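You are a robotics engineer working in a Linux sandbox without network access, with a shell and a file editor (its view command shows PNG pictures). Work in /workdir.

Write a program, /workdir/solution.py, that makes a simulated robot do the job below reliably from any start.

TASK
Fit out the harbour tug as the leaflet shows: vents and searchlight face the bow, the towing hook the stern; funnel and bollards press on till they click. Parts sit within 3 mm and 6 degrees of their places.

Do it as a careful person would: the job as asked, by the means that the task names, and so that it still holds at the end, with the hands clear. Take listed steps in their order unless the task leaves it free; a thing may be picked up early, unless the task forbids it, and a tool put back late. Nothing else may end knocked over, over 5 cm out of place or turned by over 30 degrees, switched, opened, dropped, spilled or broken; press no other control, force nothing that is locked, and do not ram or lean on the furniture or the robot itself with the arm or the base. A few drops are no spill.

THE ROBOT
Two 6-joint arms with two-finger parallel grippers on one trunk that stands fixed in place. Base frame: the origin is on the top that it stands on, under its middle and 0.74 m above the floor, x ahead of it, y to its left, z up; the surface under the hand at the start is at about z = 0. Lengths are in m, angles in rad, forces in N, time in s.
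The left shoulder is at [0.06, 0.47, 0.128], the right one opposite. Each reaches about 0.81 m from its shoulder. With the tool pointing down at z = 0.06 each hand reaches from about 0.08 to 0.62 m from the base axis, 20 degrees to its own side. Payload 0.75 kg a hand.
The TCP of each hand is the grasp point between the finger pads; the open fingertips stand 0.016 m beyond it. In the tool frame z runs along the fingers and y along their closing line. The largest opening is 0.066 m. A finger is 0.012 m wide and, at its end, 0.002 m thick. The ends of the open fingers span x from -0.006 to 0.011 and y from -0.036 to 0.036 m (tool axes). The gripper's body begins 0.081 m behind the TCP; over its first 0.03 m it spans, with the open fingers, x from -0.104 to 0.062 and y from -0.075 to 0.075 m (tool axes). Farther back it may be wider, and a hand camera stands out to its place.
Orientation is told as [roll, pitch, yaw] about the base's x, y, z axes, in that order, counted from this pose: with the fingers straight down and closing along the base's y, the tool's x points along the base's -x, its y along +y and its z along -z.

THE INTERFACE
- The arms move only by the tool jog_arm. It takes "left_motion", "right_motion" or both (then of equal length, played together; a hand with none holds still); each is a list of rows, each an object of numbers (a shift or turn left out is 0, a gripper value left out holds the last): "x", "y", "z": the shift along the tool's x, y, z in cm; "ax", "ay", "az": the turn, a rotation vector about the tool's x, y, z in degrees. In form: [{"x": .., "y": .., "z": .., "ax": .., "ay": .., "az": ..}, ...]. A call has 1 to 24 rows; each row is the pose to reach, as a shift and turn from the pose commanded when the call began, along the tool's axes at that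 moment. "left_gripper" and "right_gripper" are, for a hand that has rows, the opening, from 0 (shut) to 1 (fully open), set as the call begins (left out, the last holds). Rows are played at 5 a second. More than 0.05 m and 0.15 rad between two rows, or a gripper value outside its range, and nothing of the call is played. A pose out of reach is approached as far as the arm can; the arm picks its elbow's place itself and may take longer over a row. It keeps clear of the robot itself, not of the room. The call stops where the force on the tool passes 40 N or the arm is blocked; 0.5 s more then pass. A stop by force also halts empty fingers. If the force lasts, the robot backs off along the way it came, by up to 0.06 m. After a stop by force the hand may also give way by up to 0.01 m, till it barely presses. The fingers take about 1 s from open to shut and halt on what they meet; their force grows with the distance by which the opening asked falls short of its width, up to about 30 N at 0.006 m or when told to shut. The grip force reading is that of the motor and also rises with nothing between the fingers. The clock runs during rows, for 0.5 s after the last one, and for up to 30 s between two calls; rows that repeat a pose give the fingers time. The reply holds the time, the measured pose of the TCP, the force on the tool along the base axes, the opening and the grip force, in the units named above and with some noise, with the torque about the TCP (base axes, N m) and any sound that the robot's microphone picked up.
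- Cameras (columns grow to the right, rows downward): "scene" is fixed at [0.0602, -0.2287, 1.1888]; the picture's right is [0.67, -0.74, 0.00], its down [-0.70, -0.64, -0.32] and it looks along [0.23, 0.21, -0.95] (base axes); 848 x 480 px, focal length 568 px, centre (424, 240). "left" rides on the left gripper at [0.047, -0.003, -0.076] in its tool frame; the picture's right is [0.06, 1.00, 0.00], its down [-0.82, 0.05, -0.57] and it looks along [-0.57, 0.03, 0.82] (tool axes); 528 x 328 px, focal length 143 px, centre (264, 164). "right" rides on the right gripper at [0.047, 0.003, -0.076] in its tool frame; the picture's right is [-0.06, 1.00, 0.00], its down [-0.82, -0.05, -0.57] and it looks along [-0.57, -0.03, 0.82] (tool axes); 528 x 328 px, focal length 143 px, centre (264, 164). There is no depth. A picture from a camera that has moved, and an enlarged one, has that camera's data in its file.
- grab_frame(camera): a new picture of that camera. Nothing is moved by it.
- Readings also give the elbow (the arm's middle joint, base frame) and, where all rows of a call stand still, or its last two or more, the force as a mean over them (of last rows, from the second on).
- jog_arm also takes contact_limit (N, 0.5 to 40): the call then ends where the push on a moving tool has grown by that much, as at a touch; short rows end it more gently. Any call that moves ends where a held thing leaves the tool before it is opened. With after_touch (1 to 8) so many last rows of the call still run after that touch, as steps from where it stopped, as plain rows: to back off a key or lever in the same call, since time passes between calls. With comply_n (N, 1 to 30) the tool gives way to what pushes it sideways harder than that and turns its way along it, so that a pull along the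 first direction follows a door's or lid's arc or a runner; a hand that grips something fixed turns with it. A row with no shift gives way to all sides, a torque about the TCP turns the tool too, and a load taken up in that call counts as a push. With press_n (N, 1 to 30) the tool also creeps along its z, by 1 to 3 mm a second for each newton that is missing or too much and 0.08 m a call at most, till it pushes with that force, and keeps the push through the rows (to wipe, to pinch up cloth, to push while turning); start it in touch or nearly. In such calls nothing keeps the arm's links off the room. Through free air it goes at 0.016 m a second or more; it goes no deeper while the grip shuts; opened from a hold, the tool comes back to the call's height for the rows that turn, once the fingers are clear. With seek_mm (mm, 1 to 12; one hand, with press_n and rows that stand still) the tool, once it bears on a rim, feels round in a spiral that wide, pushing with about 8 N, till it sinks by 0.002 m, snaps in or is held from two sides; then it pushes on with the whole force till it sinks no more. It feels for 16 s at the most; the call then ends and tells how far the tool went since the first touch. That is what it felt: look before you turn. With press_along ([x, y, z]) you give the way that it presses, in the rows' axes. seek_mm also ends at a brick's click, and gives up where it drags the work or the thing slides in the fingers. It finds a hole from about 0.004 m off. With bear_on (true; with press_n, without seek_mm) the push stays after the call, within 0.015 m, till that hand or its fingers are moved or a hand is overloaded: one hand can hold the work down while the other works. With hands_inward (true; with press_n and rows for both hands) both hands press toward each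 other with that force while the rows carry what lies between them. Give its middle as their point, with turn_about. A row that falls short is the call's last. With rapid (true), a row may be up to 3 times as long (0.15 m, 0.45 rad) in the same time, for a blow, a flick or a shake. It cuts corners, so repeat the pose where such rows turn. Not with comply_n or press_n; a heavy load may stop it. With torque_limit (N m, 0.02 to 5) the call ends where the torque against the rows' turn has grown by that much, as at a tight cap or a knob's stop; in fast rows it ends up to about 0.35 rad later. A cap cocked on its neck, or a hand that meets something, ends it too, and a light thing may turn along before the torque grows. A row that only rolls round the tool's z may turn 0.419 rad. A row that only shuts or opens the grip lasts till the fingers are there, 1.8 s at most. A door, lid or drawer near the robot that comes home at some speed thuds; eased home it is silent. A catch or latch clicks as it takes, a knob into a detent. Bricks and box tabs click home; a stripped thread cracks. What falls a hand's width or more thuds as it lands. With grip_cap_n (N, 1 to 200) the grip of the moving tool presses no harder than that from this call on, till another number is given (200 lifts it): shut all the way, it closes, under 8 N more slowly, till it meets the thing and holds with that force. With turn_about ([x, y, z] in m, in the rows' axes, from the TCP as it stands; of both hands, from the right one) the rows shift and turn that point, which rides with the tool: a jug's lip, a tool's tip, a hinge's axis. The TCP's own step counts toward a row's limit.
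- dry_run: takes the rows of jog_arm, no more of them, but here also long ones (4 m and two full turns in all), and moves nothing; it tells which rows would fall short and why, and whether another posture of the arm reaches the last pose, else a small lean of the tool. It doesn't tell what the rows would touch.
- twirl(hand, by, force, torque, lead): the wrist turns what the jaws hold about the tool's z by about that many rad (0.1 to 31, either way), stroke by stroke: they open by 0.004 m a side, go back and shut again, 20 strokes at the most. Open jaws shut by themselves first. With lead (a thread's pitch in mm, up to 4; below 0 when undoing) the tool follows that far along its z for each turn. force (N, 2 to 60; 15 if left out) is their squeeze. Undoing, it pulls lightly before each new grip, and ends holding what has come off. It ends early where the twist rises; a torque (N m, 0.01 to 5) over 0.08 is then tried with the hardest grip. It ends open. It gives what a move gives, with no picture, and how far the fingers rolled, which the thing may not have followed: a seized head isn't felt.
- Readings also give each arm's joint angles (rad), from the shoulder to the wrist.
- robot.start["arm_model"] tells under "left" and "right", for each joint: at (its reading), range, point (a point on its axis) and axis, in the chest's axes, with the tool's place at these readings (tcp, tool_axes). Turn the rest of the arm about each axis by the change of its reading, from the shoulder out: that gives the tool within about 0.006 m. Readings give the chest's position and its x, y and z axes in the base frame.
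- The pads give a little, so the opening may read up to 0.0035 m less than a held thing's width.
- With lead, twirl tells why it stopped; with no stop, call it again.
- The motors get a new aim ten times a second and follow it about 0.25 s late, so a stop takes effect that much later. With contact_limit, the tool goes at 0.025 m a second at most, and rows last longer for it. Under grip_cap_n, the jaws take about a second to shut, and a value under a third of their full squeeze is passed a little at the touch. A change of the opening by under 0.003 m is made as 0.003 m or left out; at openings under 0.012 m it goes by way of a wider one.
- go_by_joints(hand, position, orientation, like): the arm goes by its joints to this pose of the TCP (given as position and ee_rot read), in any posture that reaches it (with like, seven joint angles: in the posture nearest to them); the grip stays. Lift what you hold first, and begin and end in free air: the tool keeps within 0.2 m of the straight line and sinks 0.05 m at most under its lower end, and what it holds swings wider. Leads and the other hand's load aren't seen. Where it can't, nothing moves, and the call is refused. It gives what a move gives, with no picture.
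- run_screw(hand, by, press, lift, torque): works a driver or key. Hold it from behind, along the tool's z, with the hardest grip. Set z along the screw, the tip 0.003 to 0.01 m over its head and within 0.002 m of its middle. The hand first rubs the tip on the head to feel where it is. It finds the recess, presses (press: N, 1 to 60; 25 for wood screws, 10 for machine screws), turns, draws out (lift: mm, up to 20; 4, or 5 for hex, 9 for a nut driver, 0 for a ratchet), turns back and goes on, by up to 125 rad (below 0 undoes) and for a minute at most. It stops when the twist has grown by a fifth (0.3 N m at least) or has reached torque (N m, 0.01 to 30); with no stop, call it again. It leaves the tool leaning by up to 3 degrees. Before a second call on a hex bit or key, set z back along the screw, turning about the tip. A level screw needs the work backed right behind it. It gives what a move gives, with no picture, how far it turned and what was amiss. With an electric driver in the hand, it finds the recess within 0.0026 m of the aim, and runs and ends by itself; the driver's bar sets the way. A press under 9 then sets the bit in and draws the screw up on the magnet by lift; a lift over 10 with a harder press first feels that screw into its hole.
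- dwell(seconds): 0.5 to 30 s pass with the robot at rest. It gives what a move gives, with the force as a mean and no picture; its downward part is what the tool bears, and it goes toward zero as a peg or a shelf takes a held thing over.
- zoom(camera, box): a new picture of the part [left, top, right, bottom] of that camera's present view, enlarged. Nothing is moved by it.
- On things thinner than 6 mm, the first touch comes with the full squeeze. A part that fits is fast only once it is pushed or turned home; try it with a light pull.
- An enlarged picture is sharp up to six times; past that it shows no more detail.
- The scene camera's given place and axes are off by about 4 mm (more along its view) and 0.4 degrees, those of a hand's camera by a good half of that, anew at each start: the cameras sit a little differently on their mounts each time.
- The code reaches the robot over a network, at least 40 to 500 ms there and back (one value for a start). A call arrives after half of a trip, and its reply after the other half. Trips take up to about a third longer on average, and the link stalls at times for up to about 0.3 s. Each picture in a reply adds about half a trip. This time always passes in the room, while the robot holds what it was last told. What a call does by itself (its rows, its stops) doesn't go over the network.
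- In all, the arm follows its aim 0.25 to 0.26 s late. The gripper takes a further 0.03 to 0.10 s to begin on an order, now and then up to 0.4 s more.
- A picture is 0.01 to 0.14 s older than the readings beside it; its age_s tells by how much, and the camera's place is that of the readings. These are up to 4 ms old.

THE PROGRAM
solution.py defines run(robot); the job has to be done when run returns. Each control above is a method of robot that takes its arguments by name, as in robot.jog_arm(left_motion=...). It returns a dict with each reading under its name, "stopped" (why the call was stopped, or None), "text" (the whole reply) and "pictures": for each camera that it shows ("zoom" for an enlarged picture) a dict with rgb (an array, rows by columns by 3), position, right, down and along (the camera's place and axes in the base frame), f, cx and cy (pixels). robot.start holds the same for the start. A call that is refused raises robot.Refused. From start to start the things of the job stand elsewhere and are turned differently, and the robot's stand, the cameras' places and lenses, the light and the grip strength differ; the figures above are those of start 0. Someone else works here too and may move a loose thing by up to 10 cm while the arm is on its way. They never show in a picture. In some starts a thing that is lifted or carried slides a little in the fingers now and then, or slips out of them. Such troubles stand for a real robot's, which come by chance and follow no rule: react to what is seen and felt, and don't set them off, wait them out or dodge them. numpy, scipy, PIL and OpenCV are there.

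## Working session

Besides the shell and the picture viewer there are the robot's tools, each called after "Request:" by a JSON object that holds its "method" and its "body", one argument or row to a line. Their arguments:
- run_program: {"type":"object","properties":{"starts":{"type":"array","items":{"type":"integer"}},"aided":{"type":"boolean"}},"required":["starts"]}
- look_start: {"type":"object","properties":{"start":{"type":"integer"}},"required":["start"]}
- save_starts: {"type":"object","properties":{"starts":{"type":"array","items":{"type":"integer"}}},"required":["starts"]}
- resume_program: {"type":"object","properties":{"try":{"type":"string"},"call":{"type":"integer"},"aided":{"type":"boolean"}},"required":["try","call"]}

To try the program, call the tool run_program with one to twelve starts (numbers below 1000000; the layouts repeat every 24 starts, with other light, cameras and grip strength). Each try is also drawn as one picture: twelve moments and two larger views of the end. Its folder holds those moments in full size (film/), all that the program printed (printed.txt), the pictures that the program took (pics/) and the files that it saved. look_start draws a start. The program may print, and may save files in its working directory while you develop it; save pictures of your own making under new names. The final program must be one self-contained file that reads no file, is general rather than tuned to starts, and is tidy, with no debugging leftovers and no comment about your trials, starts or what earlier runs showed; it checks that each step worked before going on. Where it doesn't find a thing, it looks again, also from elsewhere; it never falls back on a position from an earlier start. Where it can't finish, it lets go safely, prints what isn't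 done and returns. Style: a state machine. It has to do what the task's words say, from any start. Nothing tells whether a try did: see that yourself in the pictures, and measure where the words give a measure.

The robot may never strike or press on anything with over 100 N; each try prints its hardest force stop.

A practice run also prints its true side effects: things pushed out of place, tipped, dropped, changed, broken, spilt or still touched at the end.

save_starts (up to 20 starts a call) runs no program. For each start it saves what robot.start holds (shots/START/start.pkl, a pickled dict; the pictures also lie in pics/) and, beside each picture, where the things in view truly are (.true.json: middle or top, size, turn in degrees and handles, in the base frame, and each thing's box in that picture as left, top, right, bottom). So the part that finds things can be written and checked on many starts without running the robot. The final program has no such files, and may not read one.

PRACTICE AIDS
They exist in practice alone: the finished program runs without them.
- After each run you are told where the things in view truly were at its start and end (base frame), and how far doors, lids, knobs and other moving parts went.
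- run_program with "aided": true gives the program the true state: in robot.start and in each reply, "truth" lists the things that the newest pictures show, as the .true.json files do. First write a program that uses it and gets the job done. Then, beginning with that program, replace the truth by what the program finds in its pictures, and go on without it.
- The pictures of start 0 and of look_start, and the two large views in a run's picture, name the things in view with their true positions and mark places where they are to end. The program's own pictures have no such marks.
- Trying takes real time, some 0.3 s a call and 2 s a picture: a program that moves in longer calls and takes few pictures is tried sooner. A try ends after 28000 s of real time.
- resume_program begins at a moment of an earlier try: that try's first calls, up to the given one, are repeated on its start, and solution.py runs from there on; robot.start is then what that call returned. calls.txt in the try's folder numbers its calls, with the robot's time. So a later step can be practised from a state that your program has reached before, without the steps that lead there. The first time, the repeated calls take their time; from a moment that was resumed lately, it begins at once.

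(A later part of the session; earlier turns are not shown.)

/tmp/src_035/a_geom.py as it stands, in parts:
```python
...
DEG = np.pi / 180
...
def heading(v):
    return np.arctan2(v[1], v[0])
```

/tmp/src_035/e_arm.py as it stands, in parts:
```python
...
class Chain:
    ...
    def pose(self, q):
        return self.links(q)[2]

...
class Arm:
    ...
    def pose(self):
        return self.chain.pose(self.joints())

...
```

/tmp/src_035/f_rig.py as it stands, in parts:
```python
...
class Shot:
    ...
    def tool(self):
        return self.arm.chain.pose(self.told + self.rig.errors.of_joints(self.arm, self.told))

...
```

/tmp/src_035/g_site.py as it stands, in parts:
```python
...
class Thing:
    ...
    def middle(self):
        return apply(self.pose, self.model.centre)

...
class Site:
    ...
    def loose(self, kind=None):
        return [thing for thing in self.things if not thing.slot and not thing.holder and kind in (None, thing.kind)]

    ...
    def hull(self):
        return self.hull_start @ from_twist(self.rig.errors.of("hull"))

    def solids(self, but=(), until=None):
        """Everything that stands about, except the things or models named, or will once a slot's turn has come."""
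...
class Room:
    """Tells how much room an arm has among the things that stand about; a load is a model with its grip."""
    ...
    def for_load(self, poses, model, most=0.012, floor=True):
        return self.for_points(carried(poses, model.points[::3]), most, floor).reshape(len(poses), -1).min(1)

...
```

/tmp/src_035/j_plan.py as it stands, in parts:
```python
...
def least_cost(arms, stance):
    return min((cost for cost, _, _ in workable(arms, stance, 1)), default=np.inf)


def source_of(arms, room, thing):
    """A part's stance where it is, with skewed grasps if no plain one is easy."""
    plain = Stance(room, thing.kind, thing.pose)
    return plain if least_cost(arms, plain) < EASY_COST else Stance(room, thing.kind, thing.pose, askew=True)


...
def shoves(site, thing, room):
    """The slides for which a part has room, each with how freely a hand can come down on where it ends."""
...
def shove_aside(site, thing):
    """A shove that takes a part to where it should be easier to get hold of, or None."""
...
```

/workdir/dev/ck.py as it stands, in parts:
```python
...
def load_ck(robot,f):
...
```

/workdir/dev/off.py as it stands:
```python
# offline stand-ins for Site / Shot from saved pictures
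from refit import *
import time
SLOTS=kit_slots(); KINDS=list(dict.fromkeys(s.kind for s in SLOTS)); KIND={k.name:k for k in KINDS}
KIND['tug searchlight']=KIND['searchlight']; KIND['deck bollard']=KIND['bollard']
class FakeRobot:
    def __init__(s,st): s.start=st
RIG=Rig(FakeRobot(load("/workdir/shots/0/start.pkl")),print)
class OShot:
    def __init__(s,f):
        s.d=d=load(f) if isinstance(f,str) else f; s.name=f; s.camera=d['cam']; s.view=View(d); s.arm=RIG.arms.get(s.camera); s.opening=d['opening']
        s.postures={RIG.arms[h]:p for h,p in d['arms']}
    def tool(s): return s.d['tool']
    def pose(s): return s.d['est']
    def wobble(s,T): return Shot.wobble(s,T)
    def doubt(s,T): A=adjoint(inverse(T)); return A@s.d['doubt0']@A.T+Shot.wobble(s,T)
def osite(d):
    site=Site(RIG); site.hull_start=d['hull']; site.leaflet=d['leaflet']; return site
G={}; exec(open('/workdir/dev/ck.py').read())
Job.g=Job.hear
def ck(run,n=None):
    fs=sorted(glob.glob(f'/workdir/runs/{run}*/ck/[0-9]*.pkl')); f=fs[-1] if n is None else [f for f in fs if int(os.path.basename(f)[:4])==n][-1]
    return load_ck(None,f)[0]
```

```bash
cd /workdir; O=1 C=3 W=420 python3 dev/show.py 035_start2025 97 99 104 107 163 165; cat src/d_things.py | sed -n 1,219p
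```

```text
# ---------------------------------------------------------------- the kit and its surroundings (sizes in mm)

DECK, BAY_FLOOR = 78.0, 64.0


def along_x(z, x=0.0):
    return frame([x * MM, 0, z * MM], rot_y(np.pi / 2))


def along_y(z):
    return frame([0, 0, z * MM], rot_x(-np.pi / 2))


def stud(length, width, bottom, height=8.0, x=0.0, y=0.0, colour="brass"):
    rings = [oblong(bottom + z, length - less, width - less, x, y)
             for z, less in ((0, 0), (height - 1.2, 0), (height, 2.4))]
    return Solid(rings, colour, crease=0.3)


def pin(diameter, bottom, height, x, y=0.0):
    profile = [(bottom, diameter), (bottom + height - 1.2, diameter), (bottom + height, diameter - 2.4)]
    return turned(profile, "brass", x, y, sides=12, crease=0.3)


def portholes(width, places, z, diameter):
    ring = oval(0, diameter, sides=12)
    return [drawn_lines(np.c_[ring[:, 0] + x, np.full(12, side * width / 2), ring[:, 1] + z], [0, side, 0], crease=0.7)
            for side in (1, -1) for x in places]


def prism(outline, bottom, top):
    return Solid([np.c_[outline, np.broadcast_to(z, len(outline))] for z in (bottom, top)])


def hull_model():
    """The hull on its stand: x runs to the bow, from between the hatches; z runs up from the table."""
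    stations = np.arange(23)
    x = 8 - 220 * np.cos(np.pi * stations / 22)
    y = [0, 12.84, 24.88, 36, 45.79, 54, 60.41, 64.97, 67.89, 69.41, 69.9, 69.9, 69.69, 68.09, 64.74, 59.3, 51.99,
         43.14, 33.12, 23.07, 13.26, 5.18, 0]
    z = DECK + np.interp(stations, [0, 12, 13, 14, 15, 16, 17, 18, 19, 22],
                         [6.94, 7.38, 8.15, 9.52, 11.2, 13.17, 15.29, 17.62, 19.12, 22.03])
    half = np.c_[x, y, z]
    outer = np.r_[half, half[-2:0:-1] * [1, -1, 1]]
    faces, corners = (unit(np.cross(UP, np.roll(outer, -1, 0) - np.roll(outer, k, 0))) for k in (0, 1))
    inner = outer - 3.15 * corners
    lines = [drawn_lines(inner, UP, tone=(0, 0, 1)), drawn_lines(outer, UP, faces, crease=0, tone=[-0.33] * 3)]
    lines += [drawn_lines(oblong(DECK, 93, 59, side * 50.5), UP, tone=(-1, 0, 0.6)) for side in (1, -1)]
    fittings = [pin(6, DECK, 8, x, side * y) for x, y in ((-157, 37), (130, 40)) for side in (1, -1)]
    fittings += [stud(length, width, DECK, 8, x)
                 for x, length, width in ((-167, 22, 6), (-111, 6, 6), (118, 6, 6), (163, 8, 18))]
    plan = outer[:, :2]
    rail = [prism(np.r_[plan[[k - 1, k]], inner[[k, k - 1], :2]], DECK, outer[[k - 1, k, k, k - 1], 2])
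            for k in range(len(outer))]
    deck = [prism(clipped(plan + 2 * corners[:, :2], low, high), BAY_FLOOR, DECK) for low, high in (
        ((-300, -99), (-97, 99)), ((97, -99), (300, 99)), ((-97, 29.5), (97, 99)), ((-97, -99), (97, -29.5)),
        ((-4, -30), (4, 30)))]
    body = Solid([np.c_[plan[::2] * scale, np.full(22, z)] for z, scale in (
        (12, (0.72, 0.45)), (25, (0.85, 0.73)), (45, (0.96, 0.97)), (BAY_FLOOR, (1.0, 1.05)))])
    return Model(fittings, lines, rail + deck + [body, block(296, 96, 0, 8, x=4), block(350, 30, 0, 20, x=4)])


def clipped(outline, low, high):
    """The part of a convex outline that lies within a box."""
    box = np.float32([low, (high[0], low[1]), high, (low[0], high[1])])
    return cv2.intersectConvexConvex(np.float32(outline), box)[1][:, 0].astype(float)


def leaflet_model():
    """The leaflet on its prop, from the middle of its lower edge; x runs away from the reader."""
    lean = frame(axes=rot_y(-60 * DEG))
    return Model([block(299, 423, -1.5, 0, x=149.5, place=lean)], bulk=[block(190, 423, 0, 3, x=98)])


def ballast_weight(length=33.9, width=25.8, height=22, rounding=1):
    return Model([block(length, width, 0, height, "lead", rounding)])


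def battery_pack(length=34.4, width=19, height=25.9, rounding=2.5, strap=5.6):
    return Model([block(length, width, 0, height, "blue", rounding),
                  block(strap, width + 0.6, 0.5, height + 0.4, "white", 0.8)])


def radio_receiver(length=28, width=22, height=22, rounding=1.8, label=18, label_width=6):
    return Model([block(length, width, 0, height, "green", rounding),
                  block(label, label_width, height - 1, height + 0.4, "black")])


def drive_motor(length=34.3, width=22, plate=7, diameter=21, drum=30, axle=17.3, band=6, saddle=27.5, saddle_width=15.5):
    ends = [(-drum / 2, diameter - 2), (1 - drum / 2, diameter), (drum / 2 - 1, diameter), (drum / 2, diameter - 2)]
    return Model([block(length, width, 0, plate, "black", 0.6), block(saddle, saddle_width, plate, 10, "black", crease=0),
                  turned(ends, "steel", place=along_x(axle), crease=0.3),
                  turned([(-band / 2, diameter + 0.3), (band / 2, diameter + 0.3)], "red", place=along_x(axle))])


def engine_casing(length=92, width=58, height=36, rounding=1.2, funnel=20, vent=-24, vent_side=18, port=25, pitch=23):
    return Model([block(length, width, 0, height, "ochre", rounding), pin(14, height, 10, funnel)]
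                 + [stud(6, 6, height, 8, vent, side * vent_side) for side in (1, -1)],
                 portholes(width, np.arange(-1.5, 2) * pitch, port, 7.2))


def deckhouse(length=92, width=58, height=42, rounding=1.3, tenon=16, tenon_length=24, tenon_width=28, buoy=-28,
              outside=18.7, inside=9.7, port=29.7, pitch=30.6):
    return Model([block(length, width, 0, height, "white", rounding),
                  stud(tenon_length, tenon_width, height, 8, tenon, colour="wood"),
                  turned([(height, outside), (height + 3, outside)], None, buoy)],
                 portholes(width, np.arange(-1, 2) * pitch, port, 7.8) + [drawn_lines(oval(height + 3, inside, x=buoy), UP)])


def wheelhouse(length=44, width=46, height=34, rounding=1.2, tenon_length=24, tenon_width=28, sill=14.3, lintel=27,
               post=3.7):
    panes = [drawn_lines([rot_z(k * np.pi / 2) @ [across / 2, side * (along / 2 - post), z]
                          for side, z in ((1, sill), (1, lintel), (-1, lintel), (-1, sill))],
                         rot_z(k * np.pi / 2)[:, 0], crease=0.5)
             for k, (across, along) in enumerate([(length, width), (width, length)] * 2)]
    return Model([block(length, width, 0, height, "brown", rounding),
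                  stud(tenon_length, tenon_width, height, 5, colour="wood")], panes)


def wheelhouse_roof(length=50, width=54, height=11, rounding=2):
    return Model([block(length, width, 0, height, "pale", rounding), stud(6, 6, height)])


def searchlight(foot=12.2, height=12, diameter=14.95, drum=15, axle=18.5, lens=13.3):
    ends = [(-drum / 2, diameter - 2), (1 - drum / 2, diameter), (drum / 2 - 1, diameter), (drum / 2, diameter - 2)]
    return Model([block(foot, foot, 0, height, "brass", 0.6), turned(ends, "brass", place=along_x(axle), crease=0.3),
                  turned([(drum / 2 - 1, lens), (drum / 2 + 0.5, lens)], "lens", place=along_x(axle))])


def mast(foot=18, height=17, thick=7.5, thin=5.5, yard=99, yard_length=44, spar=3.5, ball=7.7, top=131.5):
    round_off = [(top + ball / 2 * (np.sin(a) - 1), ball * np.cos(a)) for a in np.linspace(-1.3, 1.3, 5)]
    slim = {"sides": 12, "crease": 0, "berth": 6}
    return Model([block(foot, foot, 0, height, "white", 1),
                  turned([(height, thick), (top - 0.8 * ball, thin)], "pine", **slim),
                  turned([(-yard_length / 2, spar), (yard_length / 2, spar)], "pine", place=along_y(yard), **slim),
                  turned(round_off, "brass", **slim)])


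def anchor_winch(length=22, width=32, height=11, rounding=1, axle=19.3, cheek=18.5, outer=14, inner=11, drum=12):
    return Model([block(length, width, 0, height, "fir", rounding),
                  turned([(-inner, drum), (inner, drum)], "rope", place=along_y(axle))]
                 + [turned([(side * inner, cheek), (side * outer, cheek)], "fir", place=along_y(axle), crease=0.3)
                    for side in (1, -1)])


def towing_post(side=14, height=28, rounding=2, arm=21.2, thick=4.2, elbow=-13.2, tip=-15.2, tip_height=28.7):
    rise = frame([elbow * MM, 0, arm * MM], rot_y(np.arctan2(tip - elbow, tip_height - arm)))
    return Model([block(side, side, 0, height, "red", rounding),
                  turned([(elbow - 1, thick), (-side / 2, thick)], "red", place=along_x(arm), sides=10, crease=0),
                  turned([(0, thick), (np.hypot(tip - elbow, tip_height - arm), thick)], "red", place=rise, sides=10, crease=0)])


def lifeboat(length=56, width=25.3, chock=36, chock_width=18, keel=11, keel_length=45, keel_width=19, bilge=15.3,
             bilge_length=52.2, bilge_width=24.2, sheer=22, ridge=26, ridge_length=36, ridge_width=4, fullness=0.8):
    def lofted(*rings):
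        a = np.arange(24) * np.pi / 12
        x, y = np.cos(a) / 2, np.sign(np.sin(a)) * np.abs(np.sin(a)) ** fullness / 2
        return [np.c_[x * long, y * wide, np.full(24, z)] for z, long, wide in rings]
    gunwale = (sheer, length, width)
    return Model([block(chock, chock_width, 0, keel, "brown", 0.8),
                  Solid(lofted((keel, keel_length, keel_width), (bilge, bilge_length, bilge_width), gunwale), "rust", crease=0),
                  Solid(lofted(gunwale, (ridge, ridge_length, ridge_width)), "cream", crease=0)])


def funnel(diameter=32, band=34, band_top=46, height=62, bore=14.6):
    bands = ((0, band, "yellow"), (band, band_top, "red"), (band_top, height, "black"))
    return Model([turned([(low, diameter), (high, diameter)], colour, sides=28) for low, high, colour in bands],
                 [drawn_lines(oval(0, bore), -UP, crease=0.5)])


def cowl_vent(foot=13, height=13, neck=9.6, axle=34.3, tip=-6.1, back=-4.1, narrow=9.7, middle=1.8, belly=15.6, front=8.1,
              mouth=17.1, throat=14.9):
    cowl = [(tip, 0.5), (back, narrow), (middle, belly), (front, mouth)]
    return Model([block(foot, foot, 0, height, "white", 1), turned([(height, neck), (axle, neck)], "white", sides=14, crease=0),
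                  turned(cowl, "white", place=along_x(axle), crease=0),
                  turned([(front - 0.5, throat), (front + 0.1, throat)], "maroon", place=along_x(axle))])


def bollard(diameter=15, flange=2, foot=3.5, shaft=11.9, neck=15.5, brim=20, height=22, cap=15, crown=9.6, bore=6.6):
    return Model([turned([(0, diameter), (flange, diameter), (foot, shaft)], "black", sides=24, crease=0.7),
                  turned([(foot, shaft), (neck, shaft)], "black", sides=24, seams=(0, 1)),
                  turned([(neck, shaft), (brim, cap), (height, crown)], "black", sides=24, seams=(0,))],
                 [drawn_lines(oval(0, bore), -UP, crease=2.0, tone=[0.58] * 3)])


def finger_solids(opening):
    """The fingers in the tool frame: blade, shank and carriage of each."""
    sections = ((16.3, -1.7, 8.5, 0, 0.8), (-19.2, -14.4, 15.6, 3.5, 13.2), (-45, -23, 26, 5, 24), (-81, -26, 29, 2, 41))
    solids = []
    for side in (1, -1):
        rings = [oblong(z, front - back, thick, (front + back) / 2, side * (opening / MM / 2 + inset + thick / 2))
                 for z, back, front, inset, thick in sections]
        solids += [Solid(rings[k:k + 2], crease=0.3) for k in range(3)]
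    return solids


def finger_model(opening):
    solids = finger_solids(opening)
    model = Model(solids[::3], bulk=solids[1:3] + solids[4:])
    model.edges[(model.edges[:, 2] < 0) & (model.edges[:, 5] < 0), 13:15] = 0
    return model


def standing_things():
    """The camera's pole and the arms' feet, in the base frame."""
    pole = frame([0, 0, 0.09], rot_y(-17 * DEG))
    solids = [turned([(0, 104), (45, 104)], sides=12), turned([(45, 100), (100, 84)], sides=8),
              turned([(0, 52), (700, 52)], sides=8, place=pole)]
    for y in (470, -470):
        solids += [turned([(0, 212), (12, 212)], x=60, y=y, sides=12), turned([(12, 136), (85, 136)], x=60, y=y, sides=12),
                   turned([(85, 112), (165, 112)], x=60, y=y, sides=12), block(150, 124, 0, 65, x=-50, y=y)]
    return [(solid, np.eye(4)) for solid in solids]


HULL, LEAFLET = hull_model(), leaflet_model()
HAND_BODY = [block(54, 152, -112, -81, x=1.5), block(86, 52, -150, -88, x=-63), block(44, 32, -105, -69, x=42),
             block(62, 72, -230, -112)]
LINK = block(76, 84, -35, 335)
```

View /workdir/t1.png

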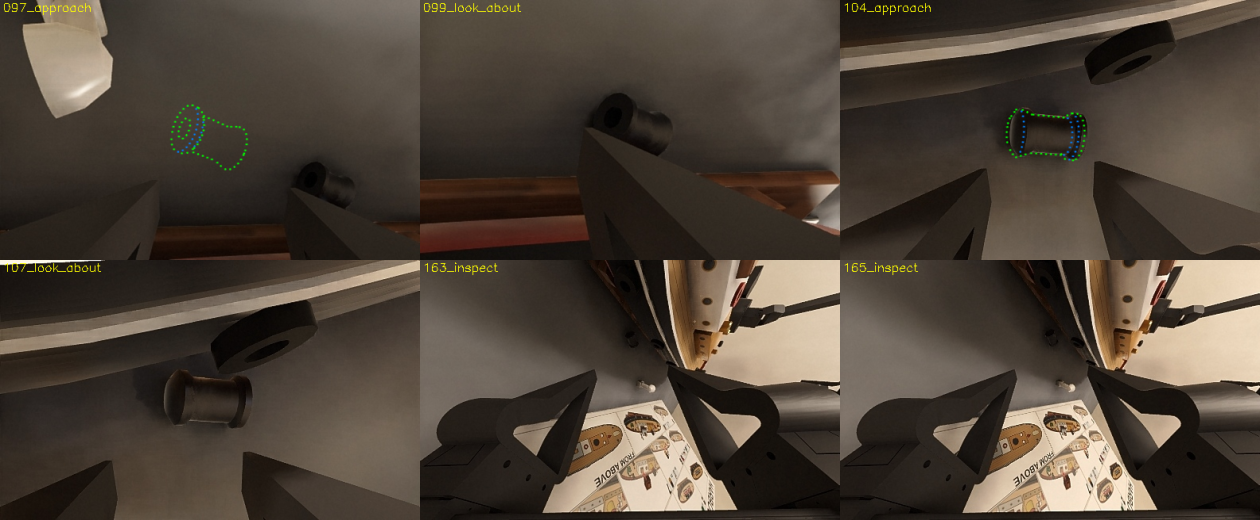

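```bash
cd /workdir; cat > dev/s1.py <<'EOF'
from pv2 import *
import time
for n in ('0199','0207','0227','0243','0449'):
    job,state,calls=load_ck(None,f'/workdir/runs/035_start2025/ck/{n}_choose.pkl')
    site=job.site; arms=list(site.rig.arms.values())
    print(n,'hull',site.hull()[:3,3].round(3),'leaflet',site.leaflet[:3,3].round(3), heading(site.leaflet[:3,0])/DEG)
    for t in site.loose():
        if t.middle()[0]>.42: print('   ',t.kind.name,(t.middle()*1e3).round(),t.pose[:3,2].round(2),t.vetted)
    t=min(site.loose(KIND['bollard']),key=lambda t:np.linalg.norm(t.middle()-[.45,0,0]))
    room=Room(site.solids([t]))
    t0=time.time()
    print('  cost',least_cost(arms,source_of(arms,room,t)), 'room for load',room.for_load(t.pose[None],t.model,floor=False))
    print('  shoves',[((s*1e3).round()[:2].tolist(),round(f,3)) for s,f in shoves(site,t,room) if f>0])
    s=shove_aside(site,t)
    print('  shove',s and (s.arm.side,s.take.cost,np.round(s.take.loaded[0]*1e3),np.arccos(-s.take.tool[2,2])/DEG),time.time()-t0)
EOF
python3 dev/s1.py
```

```text
0199 hull [0.369 0.01  0.   ] leaflet [0.557 0.083 0.   ] 8.607670235300947
    bollard [426. 319.   8.] [-0.89  0.46  0.  ] False
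    bollard [462.  31.   7.] [-0.33 -0.94 -0.  ] False
    cowl vent [496.  76.  20.] [-0.  0.  1.] False
    towing post [ 485. -101.   15.] [-0. -0.  1.] False
    deckhouse [ 427. -354.   25.] [-0.  0.  1.] False
    mast [ 441. -285.   66.] [-0. -0.  1.] FalseTraceback (most recent call last):
  File "/workdir/dev/s1.py", line 9, in <module>
    t=min(site.loose(KIND['bollard']),key=lambda t:np.linalg.norm(t.middle()-[.45,0,0]))
ValueError: min() iterable argument is empty
```

```bash
cd /workdir; sed -i "s/site.loose(KIND\['bollard'\])/[t for t in site.loose() if t.kind.name=='bollard']/" dev/s1.py; python3 dev/s1.py; cat src/d_with_kit.py
```

```text
0199 hull [0.369 0.01  0.   ] leaflet [0.557 0.083 0.   ] 8.607670235300947
    bollard [426. 319.   8.] [-0.89  0.46  0.  ] False
    bollard [462.  31.   7.] [-0.33 -0.94 -0.  ] False
    cowl vent [496.  76.  20.] [-0.  0.  1.] False
    towing post [ 485. -101.   15.] [-0. -0.  1.] False
    deckhouse [ 427. -354.   25.] [-0.  0.  1.] False
    mast [ 441. -285.   66.] [-0. -0.  1.] False
  cost 11.912858315281841 room for load [0.012]
  shoves [([40.0, 0.0], np.float64(0.004)), ([70.0, 0.0], np.float64(0.011)), ([37.0, 15.0], np.float64(0.002)), ([65.0, 27.0], np.float64(0.018)), ([0.0, 40.0], np.float64(0.009)), ([0.0, 70.0], np.float64(0.011)), ([0.0, 100.0], np.float64(0.025)), ([-0.0, -70.0], np.float64(0.004)), ([-0.0, -100.0], np.float64(0.003)), ([15.0, -37.0], np.float64(0.004)), ([27.0, -65.0], np.float64(0.004)), ([38.0, -92.0], np.float64(0.014)), ([49.0, -49.0], np.float64(0.003)), ([71.0, -71.0], np.float64(0.024)), ([37.0, -15.0], np.float64(0.002))]
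  shove ('left', np.float64(24.290332233918495), array([ 17., -42.,   0.]), np.float64(28.647889756541154)) 1.0957024097442627
0207 hull [0.369 0.01  0.   ] leaflet [0.557 0.083 0.   ] 8.607670235300947
    bollard [426. 319.   8.] [-0.89  0.46  0.  ] True
    cowl vent [496.  76.  20.] [-0.  0.  1.] False
    towing post [ 485. -101.   15.] [-0. -0.  1.] False
    deckhouse [ 427. -354.   25.] [-0.  0.  1.] False
    mast [ 441. -285.   66.] [-0. -0.  1.] False
    bollard [443. -26.   8.] [-0.36 -0.93  0.  ] False
  cost inf room for load [0.012]
  shoves [([40.0, 0.0], np.float64(0.004)), ([70.0, 0.0], np.float64(0.003)), ([37.0, 15.0], np.float64(0.003)), ([28.0, 28.0], np.float64(0.004)), ([49.0, 49.0], np.float64(0.002)), ([71.0, 71.0], np.float64(0.011)), ([27.0, 65.0], np.float64(0.004)), ([-0.0, -100.0], np.float64(0.002)), ([15.0, -37.0], np.float64(0.004)), ([28.0, -28.0], np.float64(0.006)), ([49.0, -49.0], np.float64(0.02)), ([71.0, -71.0], np.float64(0.056)), ([37.0, -15.0], np.float64(0.006)), ([65.0, -27.0], np.float64(0.023)), ([92.0, -38.0], np.float64(0.057))]
  shove None 0.9345195293426514
0227 hull [0.369 0.01  0.   ] leaflet [0.557 0.083 0.   ] 8.607670235300947
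    bollard [426. 319.   8.] [-0.89  0.46  0.  ] True
    cowl vent [496.  76.  20.] [-0.  0.  1.] True
    deckhouse [ 427. -354.   25.] [-0.  0.  1.] True
    mast [ 441. -285.   66.] [-0. -0.  1.] True
    bollard [443. -26.   8.] [-0.36 -0.93  0.  ] False
  cost 16.557700166067498 room for load [0.012]
  shoves [([40.0, 0.0], np.float64(0.004)), ([70.0, 0.0], np.float64(0.003)), ([37.0, 15.0], np.float64(0.003)), ([28.0, 28.0], np.float64(0.004)), ([49.0, 49.0], np.float64(0.002)), ([71.0, 71.0], np.float64(0.011)), ([27.0, 65.0], np.float64(0.004)), ([-0.0, -100.0], np.float64(0.002)), ([15.0, -37.0], np.float64(0.006)), ([27.0, -65.0], np.float64(0.035)), ([38.0, -92.0], np.float64(0.101)), ([28.0, -28.0], np.float64(0.01)), ([49.0, -49.0], np.float64(0.05)), ([71.0, -71.0], np.float64(0.089)), ([37.0, -15.0], np.float64(0.006)), ([65.0, -27.0], np.float64(0.027)), ([92.0, -38.0], np.float64(0.058))]
  shove None 0.9762675762176514
0243 hull [0.369 0.01  0.   ] leaflet [0.557 0.083 0.   ] 8.607670235300947
    bollard [426. 319.   8.] [-0.89  0.46  0.  ] True
    cowl vent [496.  76.  20.] [-0.  0.  1.] True
    deckhouse [ 427. -354.   25.] [-0.  0.  1.] True
    mast [ 441. -285.   66.] [-0. -0.  1.] True
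    bollard [438. -13.   8.] [-0.35 -0.94  0.  ] False
  cost inf room for load [0.0116]
  shoves [([40.0, 0.0], np.float64(0.003)), ([70.0, 0.0], np.float64(0.001)), ([37.0, 15.0], np.float64(0.006)), ([92.0, 38.0], np.float64(0.005)), ([28.0, 28.0], np.float64(0.001)), ([27.0, 65.0], np.float64(0.005)), ([38.0, 92.0], np.float64(0.019)), ([27.0, -65.0], np.float64(0.012)), ([38.0, -92.0], np.float64(0.072)), ([28.0, -28.0], np.float64(0.006)), ([49.0, -49.0], np.float64(0.02)), ([71.0, -71.0], np.float64(0.063)), ([37.0, -15.0], np.float64(0.004)), ([65.0, -27.0], np.float64(0.015)), ([92.0, -38.0], np.float64(0.027))]
  shove None 0.8664765357971191
0449 hull [0.369 0.01  0.   ] leaflet [0.557 0.083 0.   ] 8.607670235300947
    cowl vent [496.  76.  20.] [-0.  0.  1.] True
    mast [ 441. -285.   66.] [-0. -0.  1.] True
    bollard [438. -13.   8.] [-0.35 -0.94  0.  ] True
  cost inf room for load [0.012]
  shoves [([40.0, 0.0], np.float64(0.001)), ([70.0, 0.0], np.float64(0.001)), ([37.0, 15.0], np.float64(0.002)), ([92.0, 38.0], np.float64(0.004)), ([28.0, 28.0], np.float64(0.001)), ([27.0, 65.0], np.float64(0.006)), ([38.0, 92.0], np.float64(0.016)), ([27.0, -65.0], np.float64(0.013)), ([38.0, -92.0], np.float64(0.069)), ([28.0, -28.0], np.float64(0.006)), ([49.0, -49.0], np.float64(0.018)), ([71.0, -71.0], np.float64(0.057)), ([37.0, -15.0], np.float64(0.002)), ([65.0, -27.0], np.float64(0.014)), ([92.0, -38.0], np.float64(0.027))]
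  shove None 0.952007532119751

# ---------------------------------------------------------------- the parts' kinds and places

# Each colour as the logarithms of red and of blue over green and of its brightness, all against the table's grey.
COLOURS = {"black": (0.03, -0.02, -1.15), "blue": (-0.4, 0.47, -0.36), "brass": (0.3, -0.7, -0.55),
           "brown": (0.45, -0.3, -0.7), "cream": (0.02, -0.11, 0.36), "fir": (-0.39, -0.31, -0.88),
           "green": (-0.5, -0.56, -0.58), "lead": (0.0, 0.02, -0.4), "lens": (0.05, -0.16, 0.08),
           "maroon": (0.6, -0.1, -1.2), "ochre": (0.26, -0.51, -0.12), "pale": (0.01, -0.01, 0.16),
           "pine": (0.19, -0.35, -0.02), "red": (1.05, -0.08, -0.68), "rope": (0.1, -0.21, 0.02),
           "rust": (0.7, -0.44, -0.7), "steel": (0.03, -0.03, -0.29), "white": (0.01, -0.03, 0.33),
           "wood": (0.32, -0.38, -0.22), "yellow": (0.14, -1.05, -0.04)}
ROUND = 24
FINGERTIP, PAD_MIDDLE = 16.3, 3.4
# The cost of a pinch that is good enough to fetch a part out of a corner, but not to fit it.
MAKESHIFT = 5.0
# The most that a grasp costs in which the hand's camera can't see a part's foot, and that camera's line of sight.
END_ON, LENS_TO_PADS = 3.0, unit([-0.44, 0.0, 0.9])


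def pinch(axis, width, places, cost=0.0, depth=4.0):
    """Places where the fingers can close along an axis, reaching past each by depth."""
    return [(np.array(place, float), np.eye(3)[axis] if np.isscalar(axis) else axis, width, cost, depth) for place in places]


def faces(length, width, heights, cost=0.0, x=0.0):
    """Pinches on the four sides of a block, at their middles and towards their ends."""
    pinches = []
    for axis, across, along in ((1, width, length), (0, length, width)):
        steps = [0.0] if along < 30 else np.linspace(7 - along / 2, along / 2 - 7, 3 if along < 60 else 5)
        for step in steps if across < 60 else ():
            pinches += pinch(axis, across, [[x + step * axis, step * (1 - axis), z] for z in heights], cost + abs(step) / 20)
    return pinches


def shaft(diameter, heights, cost=0.0, depth=4.0, x=0.0):
    """Pinches all round an upright cylinder."""
    return [one for a in np.arange(ROUND // 2) * 2 * np.pi / ROUND
            for one in pinch(rot_z(a)[:, 0], diameter, [[x, 0, z] for z in heights], cost, depth)]


class Kind:
    """One kind of part: turns counts its equal turns about z, and it sinks by entry (mm) into its seat.

    Its top hides its foot from a camera that looks along it to within end_on degrees."""

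    def __init__(self, name, model, turns, pinches, entry=8.0, clicks=False, end_on=14):
        self.name, self.model, self.turns, self.entry, self.clicks = name, model, turns, entry * MM, clicks
        self.equals = frames(np.zeros(3), spin(2, np.arange(turns) * 2 * np.pi / turns))
        self.facings = frames(np.zeros(3), spin(2, np.arange(max(4 // turns, 1)) * np.pi / 2))
        grasps, widths, costs = [], [], []
        for place, axis, width, cost, depth in pinches:
            for side in (axis, -axis):
                ahead = -UP if abs(side[2]) < 0.5 else np.eye(3)[0]
                axes = np.c_[np.cross(side, ahead), side, ahead] @ spin(1, np.arange(48) * np.pi / 24)
                grasps.append(frames((place - axes @ [PAD_MIDDLE, 0, FINGERTIP - depth]) * MM, axes))
                widths.append(np.full(48, width * MM))
                costs.append(np.full(48, cost))
        self.grasps, self.widths, self.costs = map(np.concatenate, (grasps, widths, costs))
        self.costs += min(end_on / 8, END_ON) * (np.abs(self.grasps[:, 2, :3] @ LENS_TO_PADS) > np.cos(end_on * DEG))
        self.slender = model.size[2] > 2.5 * model.size[:2].max()
        self.crown = model.points[np.linalg.norm(model.points[:, :2], axis=1) < 3.5 * MM, 2].max() * UP
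        self.families = self.find_families()
        self.rests = self.find_rests()
        self.usual = [rest for rest in self.rests if abs(rest[2, 2] - (not clicks)) < 0.1][:1]

    def find_families(self):
        """Numbers the grasps so that those which differ by an equal turn have the same number."""
        keys = [(grasps[:, :3] * [1, 1, 1, 50]).reshape(-1, 12) for grasps in (self.grasps, self.equals[-1] @ self.grasps)]
        distance, after = cKDTree(keys[0]).query(keys[1])
        families = np.arange(len(self.grasps))
        after = np.where(distance < 1e-3, after, families)
        for _ in range(self.turns):
            families = np.minimum(families, families[after])
        return families

    def find_rests(self):
        """The poses in which the part can lie on a level, with its middle over the origin, the steadiest first."""
        points = np.concatenate([s.corners + s.radius * np.sign(s.corners - s.corners.mean(0)) for s in self.model.solids])
        points = points - self.model.points.mean(0)
        ups = -ConvexHull(points).equations[:, :3]
        found = []
        for up in ups[np.unique(ups.round(3), axis=0, return_index=True)[1]]:
            R = Rotation.align_vectors([UP], [up])[0].as_matrix()
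            laid = points @ R.T
            foot = cv2.convexHull(np.float32(laid[laid[:, 2] < laid[:, 2].min() + 0.05 * MM, :2] / MM))
            found.append((cv2.pointPolygonTest(foot, (0, 0), True) * MM / -laid[:, 2].min(), R))
        rests = []
        for steadiness, R in sorted(found, key=lambda entry: -entry[0]):
            if steadiness > 0.08 and all((self.equals[:, :3, :3] @ R[2] @ rest[2, :3]).max() < 0.95 for rest in rests):
                lowest = min((s.corners @ R[2]).min() - s.radius for s in self.model.solids)
                rests.append(frame([*-(R @ self.model.centre)[:2], -lowest], R))
        return rests


class Slot:
    """A part's place (mm) on the hull, or on the part in another slot, and the leaflet's step that fills it."""

    def __init__(self, step, kind, place, bearer=None):
        self.step, self.kind, self.place, self.bearer = step, kind, frame(np.array(place) * MM), bearer
        self.clear()

    def clear(self):
        self.thing, self.clicked, self.reviewed, self.presses = None, False, False, 0

    def wants_click(self):
        return self.kind.clicks and not self.clicked


def kit_slots():
    """The leaflet's steps; every part's x is to point to the bow."""
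    motor = Kind("drive motor", drive_motor(), 2, pinch(1, 21, [[x, 0, 17.4] for x in (0, -9, 9)], depth=3.5)
                 + pinch(0, 30, [[0, 0, 19]], 1.0), entry=4)
    ballast = Kind("ballast weight", ballast_weight(), 2, faces(34, 26, (12, 16)) + pinch(2, 22, [[0, 0, 11]], 1.0), entry=4)
    battery = Kind("battery pack", battery_pack(), 2, faces(35, 19, (13, 18)) + pinch(2, 25.5, [[0, 0, 13]], 1.0), entry=4)
    receiver = Kind("radio receiver", radio_receiver(), 2, faces(28, 22, (11, 15)) + pinch(2, 22, [[0, 0, 11]], 1.0), entry=4)
    casing = Kind("engine casing", engine_casing(), 1, faces(92, 58, (24, 29)) + shaft(14, [41], 4.0, 3.5, 20)
                  + pinch(2, 36, [[x, 0, 18] for x in (0, 38, -38)], 3.0), entry=14)
    house = Kind("deckhouse", deckhouse(), 1, faces(92, 58, (26, 34)) + faces(24, 28, [46], 3.0, 16)
                 + pinch(2, 42, [[x, y, 21] for x in (-8, 38) for y in (-20, 20)], 3.0), entry=14)
    bitt = Kind("bollard", bollard(), ROUND, shaft(12, [10], depth=3.0) + pinch(2, 22, [[0, 0, 11]], 1.0, 3.0),
                clicks=True, end_on=0)
    winch = Kind("anchor winch", anchor_winch(), 2, pinch(1, 28, [[0, 0, 19.5]]) + faces(22, 32, [6.5], 0.8))
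    boat = Kind("lifeboat", lifeboat(), 2, pinch(1, 25.3, [[0, 0, 20.5]], depth=7.0) + pinch(0, 36, [[0, 0, 5.5]], 2.0)
                + pinch(2, 26, [[0, 0, 13]], 3.0) + pinch(0, 56, [[0, 0, 22]], MAKESHIFT))
    post = Kind("towing post", towing_post(), 1, pinch(1, 14, [[0, 0, z] for z in (13, 20)]) + pinch(0, 14, [[0, 0, 8]], 1.0)
                + pinch(2, 28, [[0, 0, 14]], 3.0))
    vent = Kind("cowl vent", cowl_vent(), 1, faces(13, 13, [7.5]) + shaft(9.4, [19], 1.0))
    stack = Kind("funnel", funnel(), ROUND, shaft(32, [34, 46], depth=6.0), entry=10, clicks=True)
    bridge = Kind("wheelhouse", wheelhouse(), 2, faces(44, 46, (17, 25)) + faces(24, 28, [37.5], 4.0))
    roof = Kind("wheelhouse roof", wheelhouse_roof(), 2, faces(50, 54, [6]) + faces(6, 6, [16], 4.0)
                + pinch(2, 11, [[x, y, 5.5] for x, y in ((18, 0), (-18, 0), (0, 20), (0, -20))], 3.0), entry=5)
    lamp = Kind("searchlight", searchlight(), 1, pinch(1, 15, [[0, 0, 19]]) + pinch(0, 15.5, [[0, 0, 19]], 0.3)
                + faces(12.2, 12.2, [7], 0.3), end_on=23)
    pole = Kind("mast", mast(), 2, shaft(6.8, [56]) + shaft(6.5, [70], 0.3) + faces(18, 18, [9]), end_on=23)
    bays = ((motor, -71.5), (ballast, -29.5), (battery, 29.5), (receiver, 71.5))
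    slots = [Slot(2, kind, [x, 0, BAY_FLOOR]) for kind, x in bays]
    aft, fore = Slot(3, casing, [-50.5, 0, BAY_FLOOR]), Slot(3, house, [50.5, 0, BAY_FLOOR])
    slots += [aft, fore] + [Slot(4, bitt, [x, side * y, DECK]) for x, y in ((-157, 37), (130, 40)) for side in (1, -1)]
    slots += [Slot(5, kind, [x, 0, DECK]) for kind, x in ((winch, 163), (boat, -167), (post, -111))]
    slots += [Slot(6, vent, [-24, y, 36], aft) for y in (18, -18)] + [Slot(6, stack, [20, 0, 36], aft)]
    cabin = Slot(7, bridge, [16, 0, 42], fore)
    top = Slot(8, roof, [0, 0, 34], cabin)
    return slots + [cabin, top, Slot(9, lamp, [0, 0, 11], top), Slot(9, pole, [118, 0, DECK])]
```

```bash
cd /workdir; cat src/e_arm.py src/h_moves.py
```

```text
# ---------------------------------------------------------------- the arms

SIDES = ("left", "right")
DOWNWARD = np.diag([-1.0, 1.0, -1.0])
UPPER_ARM, FOREARM, HAND = np.array([0.0595, 0.0, 0.3]), 0.3, 0.2
FULL_OPENING = 0.066
JOINT_STIFFNESS = np.array([40.0, 140.0, 180.0, 45.0, 50.0, 8.0])
# By how much a joint's aim must lead it: constant, per N m of weight, and the same two for its friction.
USUAL_LEAD = 1e-3 * np.array([[0, 0, 2.0, 0], [0, -2.5, 4.5, 1.25], [0, -2.1, 3.0, 1.0],
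                              [0, -5.0, 3.3, 1.0], [0, -5.0, 4.5, 1.0], [0, 0, 2.5, 0]])
# How far the motors' aim strays from the one given, and the share of that which lasts from one move to the next.
STRAY, STRAY_KEPT = 1.2 * MM, 0.9


class Trouble(Exception):
    """A step did not go as it should."""


class Chain:
    """The kinematics of one arm; angles and poses may come in stacks."""

    def __init__(self, model, chest):
        self.sense = np.sign(model["axis"][0][2])
        self.base = frame(np.add(chest, model["point"][1]))
        self.limits = np.delete(model["range"], 2, 0) + [0.1, -0.1]

    def links(self, q):
        """Places and axes of the six joints, and the tool's pose."""
        q = np.asarray(q, float)
        at, R = np.broadcast_to(self.base[:3, 3], q.shape[:-1] + (3,)), self.base[:3, :3]
        places, axes = [], []
        steps = (0 * UP, UPPER_ARM, FOREARM * UP, 0 * UP, 0 * UP, HAND * UP)
        for j, (axis, step) in enumerate(zip((2, 1, 1, 2, 1, 2), steps)):
            sense = self.sense if axis == 2 else 1
            R = R @ spin(axis, sense * q[..., j])
            places.append(at)
            axes.append(sense * R[..., axis])
            at = at + R @ step
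        return np.stack(places, -2), np.stack(axes, -2), frames(at, R)

    def pose(self, q):
        return self.links(q)[2]

    @staticmethod
    def bends(out, up):
        """The shoulder's and the elbow's angles that put the wrist that far out from the shoulder and above it."""
        length, crook = np.linalg.norm(UPPER_ARM), np.arctan2(UPPER_ARM[0], UPPER_ARM[2])
        bend = np.arccos(np.clip((out ** 2 + up ** 2 - length ** 2 - FOREARM ** 2) / (2 * length * FOREARM), -1, 1))
        lift = np.arctan2(out, up) - crook - np.arctan2(FOREARM * np.sin(bend), length + FOREARM * np.cos(bend))
        return lift, bend + crook

    def raised(self, q, height, drawn_in):
        """A posture like q with the tool that high, and the wrist drawn by a share toward mid reach.

        Without a share, the arm swings up from its shoulder."""
        places, _, tool = self.links(q)
        if not drawn_in and tool[2, 3] >= height:
            return q
        postures, rise = np.tile(q, (33, 1)), np.linspace(0, 0.32, 33)
        if drawn_in is None:
            postures[:, 1] -= 2 * rise
        else:
            wrist = places[3] - places[0]
            out, up = np.hypot(*wrist[:2]), wrist[2] + rise
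            out = np.minimum(out + drawn_in * (0.3 - out), np.sqrt(np.maximum(0.585 ** 2 - up ** 2, 0.04)))
            postures[:, 1], postures[:, 2] = self.bends(out, up)
            postures[:, 4] = np.clip(q[4] - np.cos(q[3]) * (postures - q)[:, 1:3].sum(1), 0.3, max(q[4], 1.6))
        heights = self.pose(postures)[:, 2, 3]
        return postures[np.argmax(heights >= min(height, heights.max()))]

    def solve(self, T):
        """Joint angles for tool poses, and how far they stay from every limit (below 0: out of reach)."""
        T = inverse(self.base) @ T
        wrist = T[..., :3, 3] - HAND * T[..., :3, 2]
        swing, out = np.arctan2(wrist[..., 1], wrist[..., 0]), np.hypot(wrist[..., 0], wrist[..., 1])
        lift, elbow = self.bends(out, wrist[..., 2])
        M = np.swapaxes(spin(2, swing) @ spin(1, lift + elbow), -1, -2) @ T[..., :3, :3]
        q = np.stack([self.sense * swing, lift, elbow, self.sense * np.arctan2(M[..., 1, 2], M[..., 0, 2]),
                      np.arccos(np.clip(M[..., 2, 2], -1, 1)),
                      self.sense * np.arctan2(M[..., 2, 1], -M[..., 2, 0])], -1)
        slack = np.minimum(q - self.limits[:, 0], self.limits[:, 1] - q).min(-1)
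        others = (elbow - 0.5, q[..., 4] - 0.25, 2.0 - np.abs(q[..., 3]), 2.3 - np.abs(swing), 3 * (out - 0.12))
        return q, np.min([slack, *others], 0)

    def jacobian(self, q):
        """The tool's speed and spin in the base frame for each joint."""
        places, axes, T = self.links(q)
        return np.swapaxes(np.concatenate([np.cross(axes, T[..., None, :3, 3] - places), axes], -1), -1, -2)

    def weight(self, q):
        """Roughly the torque that the arm's own weight puts on each joint."""
        places, axes, T = self.links(q)
        masses = ((1, 0.8, places[..., 1:3, :].mean(-2)), (2, 0.75, places[..., 2:4, :].mean(-2)),
                  (5, 0.9, T[..., :3, 3] - 0.11 * T[..., :3, 2] - 0.01 * T[..., :3, 0]))
        return sum((np.arange(6) <= last) * (np.cross(centre[..., None, :] - places, -9.81 * mass * UP) * axes).sum(-1)
                   for last, mass, centre in masses)


class Arm:
    """Moves one arm along true joint angles, allowing for its offsets, its sag and its friction."""

    def __init__(self, rig, side):
        self.rig, self.side = rig, side
        start = rig.robot.start
        self.motors, self.chain = (Chain(start["arm_model"][side], start["chest position"]) for _ in range(2))
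        self.mount = inverse(self.told_pose()) @ camera_pose(start["pictures"][side])
        self.aim = self.told_pose()
        doubt = np.tile([1.0, 0.6, 1.0, 0.3], (6, 1))
        doubt[3:, 1] = 3.0
        self.habits = np.r_[USUAL_LEAD.ravel(), np.zeros(3)]
        self.habits_cov = np.diag(np.r_[1e-3 * doubt.ravel(), [STRAY] * 3] ** 2)
        self.load, self.shunned = None, []
        self.adrift = self.aim_guessed = True

    def told_pose(self):
        reading = self.rig.reading
        axes = Rotation.from_euler("xyz", reading[self.side + "_ee_rot"]).as_matrix() @ DOWNWARD
        return frame(reading[self.side + "_position"], axes)

    def told_joints(self):
        return self.motors.solve(self.told_pose())[0]

    def joints(self):
        q = self.told_joints()
        return q + self.rig.errors.of_joints(self, q)

    def pose(self):
        return self.chain.pose(self.joints())

    def lens(self):
        """The camera's pose in the tool frame."""
        return self.mount @ from_twist(self.rig.errors.of_mount(self))

    def opening(self):
        return self.rig.reading[self.side + "_grip_width"]

    def pushes_down(self):
        return self.rig.reading[self.side + "_force"][2]

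    def lead_terms(self, q, sense):
        weight = self.chain.weight(q)
        return np.stack([np.ones_like(weight), weight, sense, sense * np.abs(weight)], -1)

    def forget_stray(self, kept):
        scale = np.r_[np.ones(24), [kept] * 3]
        self.habits = scale * self.habits
        self.habits_cov = np.outer(scale, scale) * self.habits_cov + np.diag(1 - scale ** 2) * STRAY ** 2

    def learn_habits(self, sense, stuck):
        """Learns how the joints trail their aims, from those that turned or stuck as a move through free air ended."""
        q = self.told_joints()
        terms, lead = self.lead_terms(q, sense), self.motors.solve(self.aim)[0] - q
        yields = np.linalg.inv(self.motors.jacobian(q))[:, :3]
        for j in np.nonzero(sense)[0]:
            row = np.r_[np.outer(np.eye(6)[j], terms[j]).ravel(), -yields[j]]
            pull = self.habits_cov @ row
            doubt, miss = row @ pull + 0.0025 ** 2, lead[j] - row @ self.habits
            if miss ** 2 < 14 * doubt and (not stuck[j] or miss * sense[j] > 0):
                self.habits = self.habits + pull * miss / doubt
                self.habits_cov = self.habits_cov - np.outer(pull, pull) / doubt

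    def take_up(self):
        """Gives the arm a known aim, a little above where it stands, if the robot finds a way there."""
        self.adrift, here = False, self.told_pose()
        for aim in (shifted(here, 0.02 * UP), here):
            try:
                self.rig.call("go_by_joints", hand=self.side, position=aim[:3, 3].tolist(),
                              orientation=Rotation.from_matrix(aim[:3, :3] @ DOWNWARD).as_euler("xyz").tolist(),
                              like=self.rig.reading[self.side + "_joint angles"])
            except Trouble:
                continue
            self.aim, self.aim_guessed = aim, False
            return

    def play(self, aims, opening=None, **options):
        """Sends poses to the motors as rows; tells why the arm was stopped, if it was."""
        if opening is not None:
            options[self.side + "_gripper"] = float(np.clip(opening / FULL_OPENING, 0, 1))
        while len(aims):
            rows, last = [], self.aim
            for aim in aims[:24]:
                twist = to_twist(inverse(self.aim) @ aim)
                if rows and np.linalg.norm(twist[3:]) > 2.6:
                    break
                rows.append(dict(zip(("x", "y", "z", "ax", "ay", "az"), np.r_[twist[:3] * 100, twist[3:] / DEG].tolist())))
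                last = aim
            reading = self.rig.call("jog_arm", **{self.side + "_motion": rows}, **options)
            self.aim, aims = last, aims[len(rows):]
            if reading["stopped"] or "out of reach" in reading["text"]:
                for arm in self.rig.arms.values():
                    arm.aim, arm.adrift, arm.aim_guessed = arm.told_pose(), True, True
                return reading["stopped"] or "the arm fell short"
        return None

    def follow(self, path, pace=0.04, push=None, opening=None, rest=0, **options):
        """Goes along true joint angles at pace m a row; push is a force to bear on something with at the end."""
        if self.adrift:
            raise Trouble("the arm was stopped")
        here, path = self.told_joints(), np.atleast_2d(path)
        path = np.r_[[here], path - self.rig.errors.of_joints(self, path)]
        sense = np.clip(np.diff(path, axis=0) / 0.0015, -1, 1)
        for k in range(1, len(sense)):
            sense[k] = np.where(np.abs(sense[k]) < 1, np.clip(sense[k - 1] + 2 * sense[k], -1, 1), sense[k])
        self.forget_stray(STRAY_KEPT ** (1 + len(sense) / 6))
        aims = path[1:] + (self.lead_terms(path[1:], sense) * self.habits[:24].reshape(6, 4)).sum(-1)
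        if push is not None:
            aims[-1] += self.chain.jacobian(path[-1])[:3].T @ push / JOINT_STIFFNESS
        aims = np.r_[[self.motors.solve(shifted(self.aim, self.habits[24:]))[0]], aims]
        fine = np.concatenate([np.linspace(a, b, int(np.abs(b - a).max() / 0.02) + 2)[1:] for a, b in zip(aims, aims[1:])])
        fine = np.r_[aims[:1], fine]
        poses = self.motors.pose(fine)
        turn = Rotation.from_matrix(np.swapaxes(poses[:-1, :3, :3], 1, 2) @ poses[1:, :3, :3]).magnitude()
        shift = np.linalg.norm(np.diff(poses[:, :3, 3], axis=0), axis=1)
        length = np.r_[0, np.cumsum(np.maximum(shift / pace, turn / min(0.14, 8 * pace)) + 1e-9)]
        marks = np.linspace(0, length[-1], int(np.ceil(length[-1])) + 1)[1:]
        rows = self.motors.pose(np.array([np.interp(marks, length, joint) for joint in fine.T]).T)
        rows[:, :3, 3] -= self.habits[24:]
        stopped = self.play(list(rows) + [rows[-1]] * rest, opening, **options)
        if not self.adrift and push is None and not options:
            turned, least = (self.told_joints() - here, 0.0015) if len(path) < 6 else (path[-1] - path[-4], 0.015)
            stuck = (np.abs(turned) <= least) & (np.abs(path[-1] - here) > 0.002) & (len(path) < 6)
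            self.learn_habits(np.where(stuck, np.sign(path[-1] - here), np.sign(turned) * (np.abs(turned) > least)), stuck)
        return stopped

    def straight(self, start, end):
        """Joint angles along a straight line between two tool poses, or None where it leaves the reach."""
        shift, turn = gap(start, end)
        shares = np.linspace(0, 1, int(max(shift / 0.012, turn / 0.08)) + 2)[1:]
        path, slack = self.chain.solve(np.array([blend(start, end, share) for share in shares]))
        jumps = np.abs(np.diff(np.r_[[self.chain.solve(start)[0]], path], axis=0)).max()
        return path if slack.min() > -0.03 and jumps < 0.6 else None

    def slide(self, target, pace=0.02, **options):
        """Takes the tool straight to a pose."""
        path = self.straight(self.pose(), target)
        if path is None:
            raise Trouble("the way leaves the arm's reach")
        return self.follow(path, pace, **options)

    def set_fingers(self, opening, force=200):
        for _ in range(3):
            if not self.play([self.aim] * (3 + int(abs(opening - self.opening()) / 0.012)), opening, grip_cap_n=force):
                break

# ---------------------------------------------------------------- getting about and looking

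SIGHT = unit([-0.2, 0.0, 1.0])
CLEAR_OF_FINGERS = (np.array([264, 93]), 0.57)


def tool_at(position, yaw, pitch=0.0):
    return frame(position, rot_z(yaw) @ rot_y(pitch) @ DOWNWARD)


def parked(arm):
    return arm.chain.solve(tool_at([0.25, np.sign(arm.chain.base[1, 3]) * 0.5, 0.35], 0))[0]


def effort(start, ends):
    """Roughly the seconds that the way from one posture to others takes."""
    return (np.abs(ends - start) * [2.5, 2.5, 2.0, 1.4, 1.4, 1.4]).max(-1)


def route(site, arm, posture, opening=None):
    room, load = Room(site.solids()), arm.load and (arm.load.model, arm.load.grip)
    for wanted in (0.02, 0.012, 0.006, 0.003):
        path = Router(room, arm, (arm.joints(), posture), max(opening or 0, arm.opening()), load, wanted).route()
        if path is not None:
            return path
    return None


def travel(site, arm, posture, opening=None):
    """Takes an arm through free air to a posture, with the other arm out of its way."""
    for other in site.rig.arms.values():
        if other is not arm and not np.array_equal(posture, parked(arm)):
            park(site, other)
    path = route(site, arm, posture, opening)
    if path is None:
        raise Trouble("there is no free way")
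    stopped = arm.follow(path, opening=opening)
    if stopped:
        raise Trouble(stopped)


def park(site, arm):
    if np.abs(arm.joints() - parked(arm)).max() > 0.2:
        travel(site, arm, parked(arm))
    if arm.aim_guessed:
        arm.take_up()


def viewpoints(site, arm, eye, target, spins=np.arange(12) * np.pi / 6):
    """The postures that hold the camera at the eye with the target in view, the nearest first."""
    def basis(sight):
        across = unit(np.cross(sight, [1, 0.01, 0]))
        return np.c_[np.cross(across, sight), across, sight]
    axes = basis(unit(target - eye)) @ spin(2, spins) @ basis(SIGHT).T
    postures, slack = arm.chain.solve(frames(eye - axes @ arm.lens()[:3, 3], axes))
    postures = postures[slack > 0.02]
    if len(postures):
        postures = postures[Room(site.solids()).along(arm, postures, FULL_OPENING, None, 0.02) > 0.015]
    return postures[np.argsort(effort(arm.joints(), postures))]


def calibrate(site, arm):
    """Looks at the hull in several postures, aslant where it is far off; that shows how the arm's readings are off."""
    site.learn_from_fingers(site.rig.zoom(arm.side, np.array([264, 160]), 0.45))
    end = np.sign(apply(inverse(site.hull()), arm.chain.base[:3, 3])[0])
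    for along, twist, pitch, distance in ((0.15, 0, 0, 0.22), (0.1, 2.2, 0.3, 0.19), (0.05, 0.6, -0.3, 0.21),
                                          (0.12, -1.8, 0.2, 0.18)):
        target = apply(site.hull(), [end * along, 0, DECK * MM])
        for lean in (0.0, 0.2, 0.4, 0.6, 0.8):
            slant = frame(target, rot_z(heading(target - arm.chain.base[:3, 3])) @ rot_y(-lean))
            back = frame(-arm.lens()[:3, 3] - distance / np.cos(lean) * SIGHT)
            posture, slack = arm.chain.solve(slant @ tool_at(0 * UP, end * twist, pitch) @ back)
            if slack > 0 and route(site, arm, posture) is not None:
                travel(site, arm, posture)
                site.learn_from_hull(site.rig.zoom(arm.side, *CLEAR_OF_FINGERS))
                break
```

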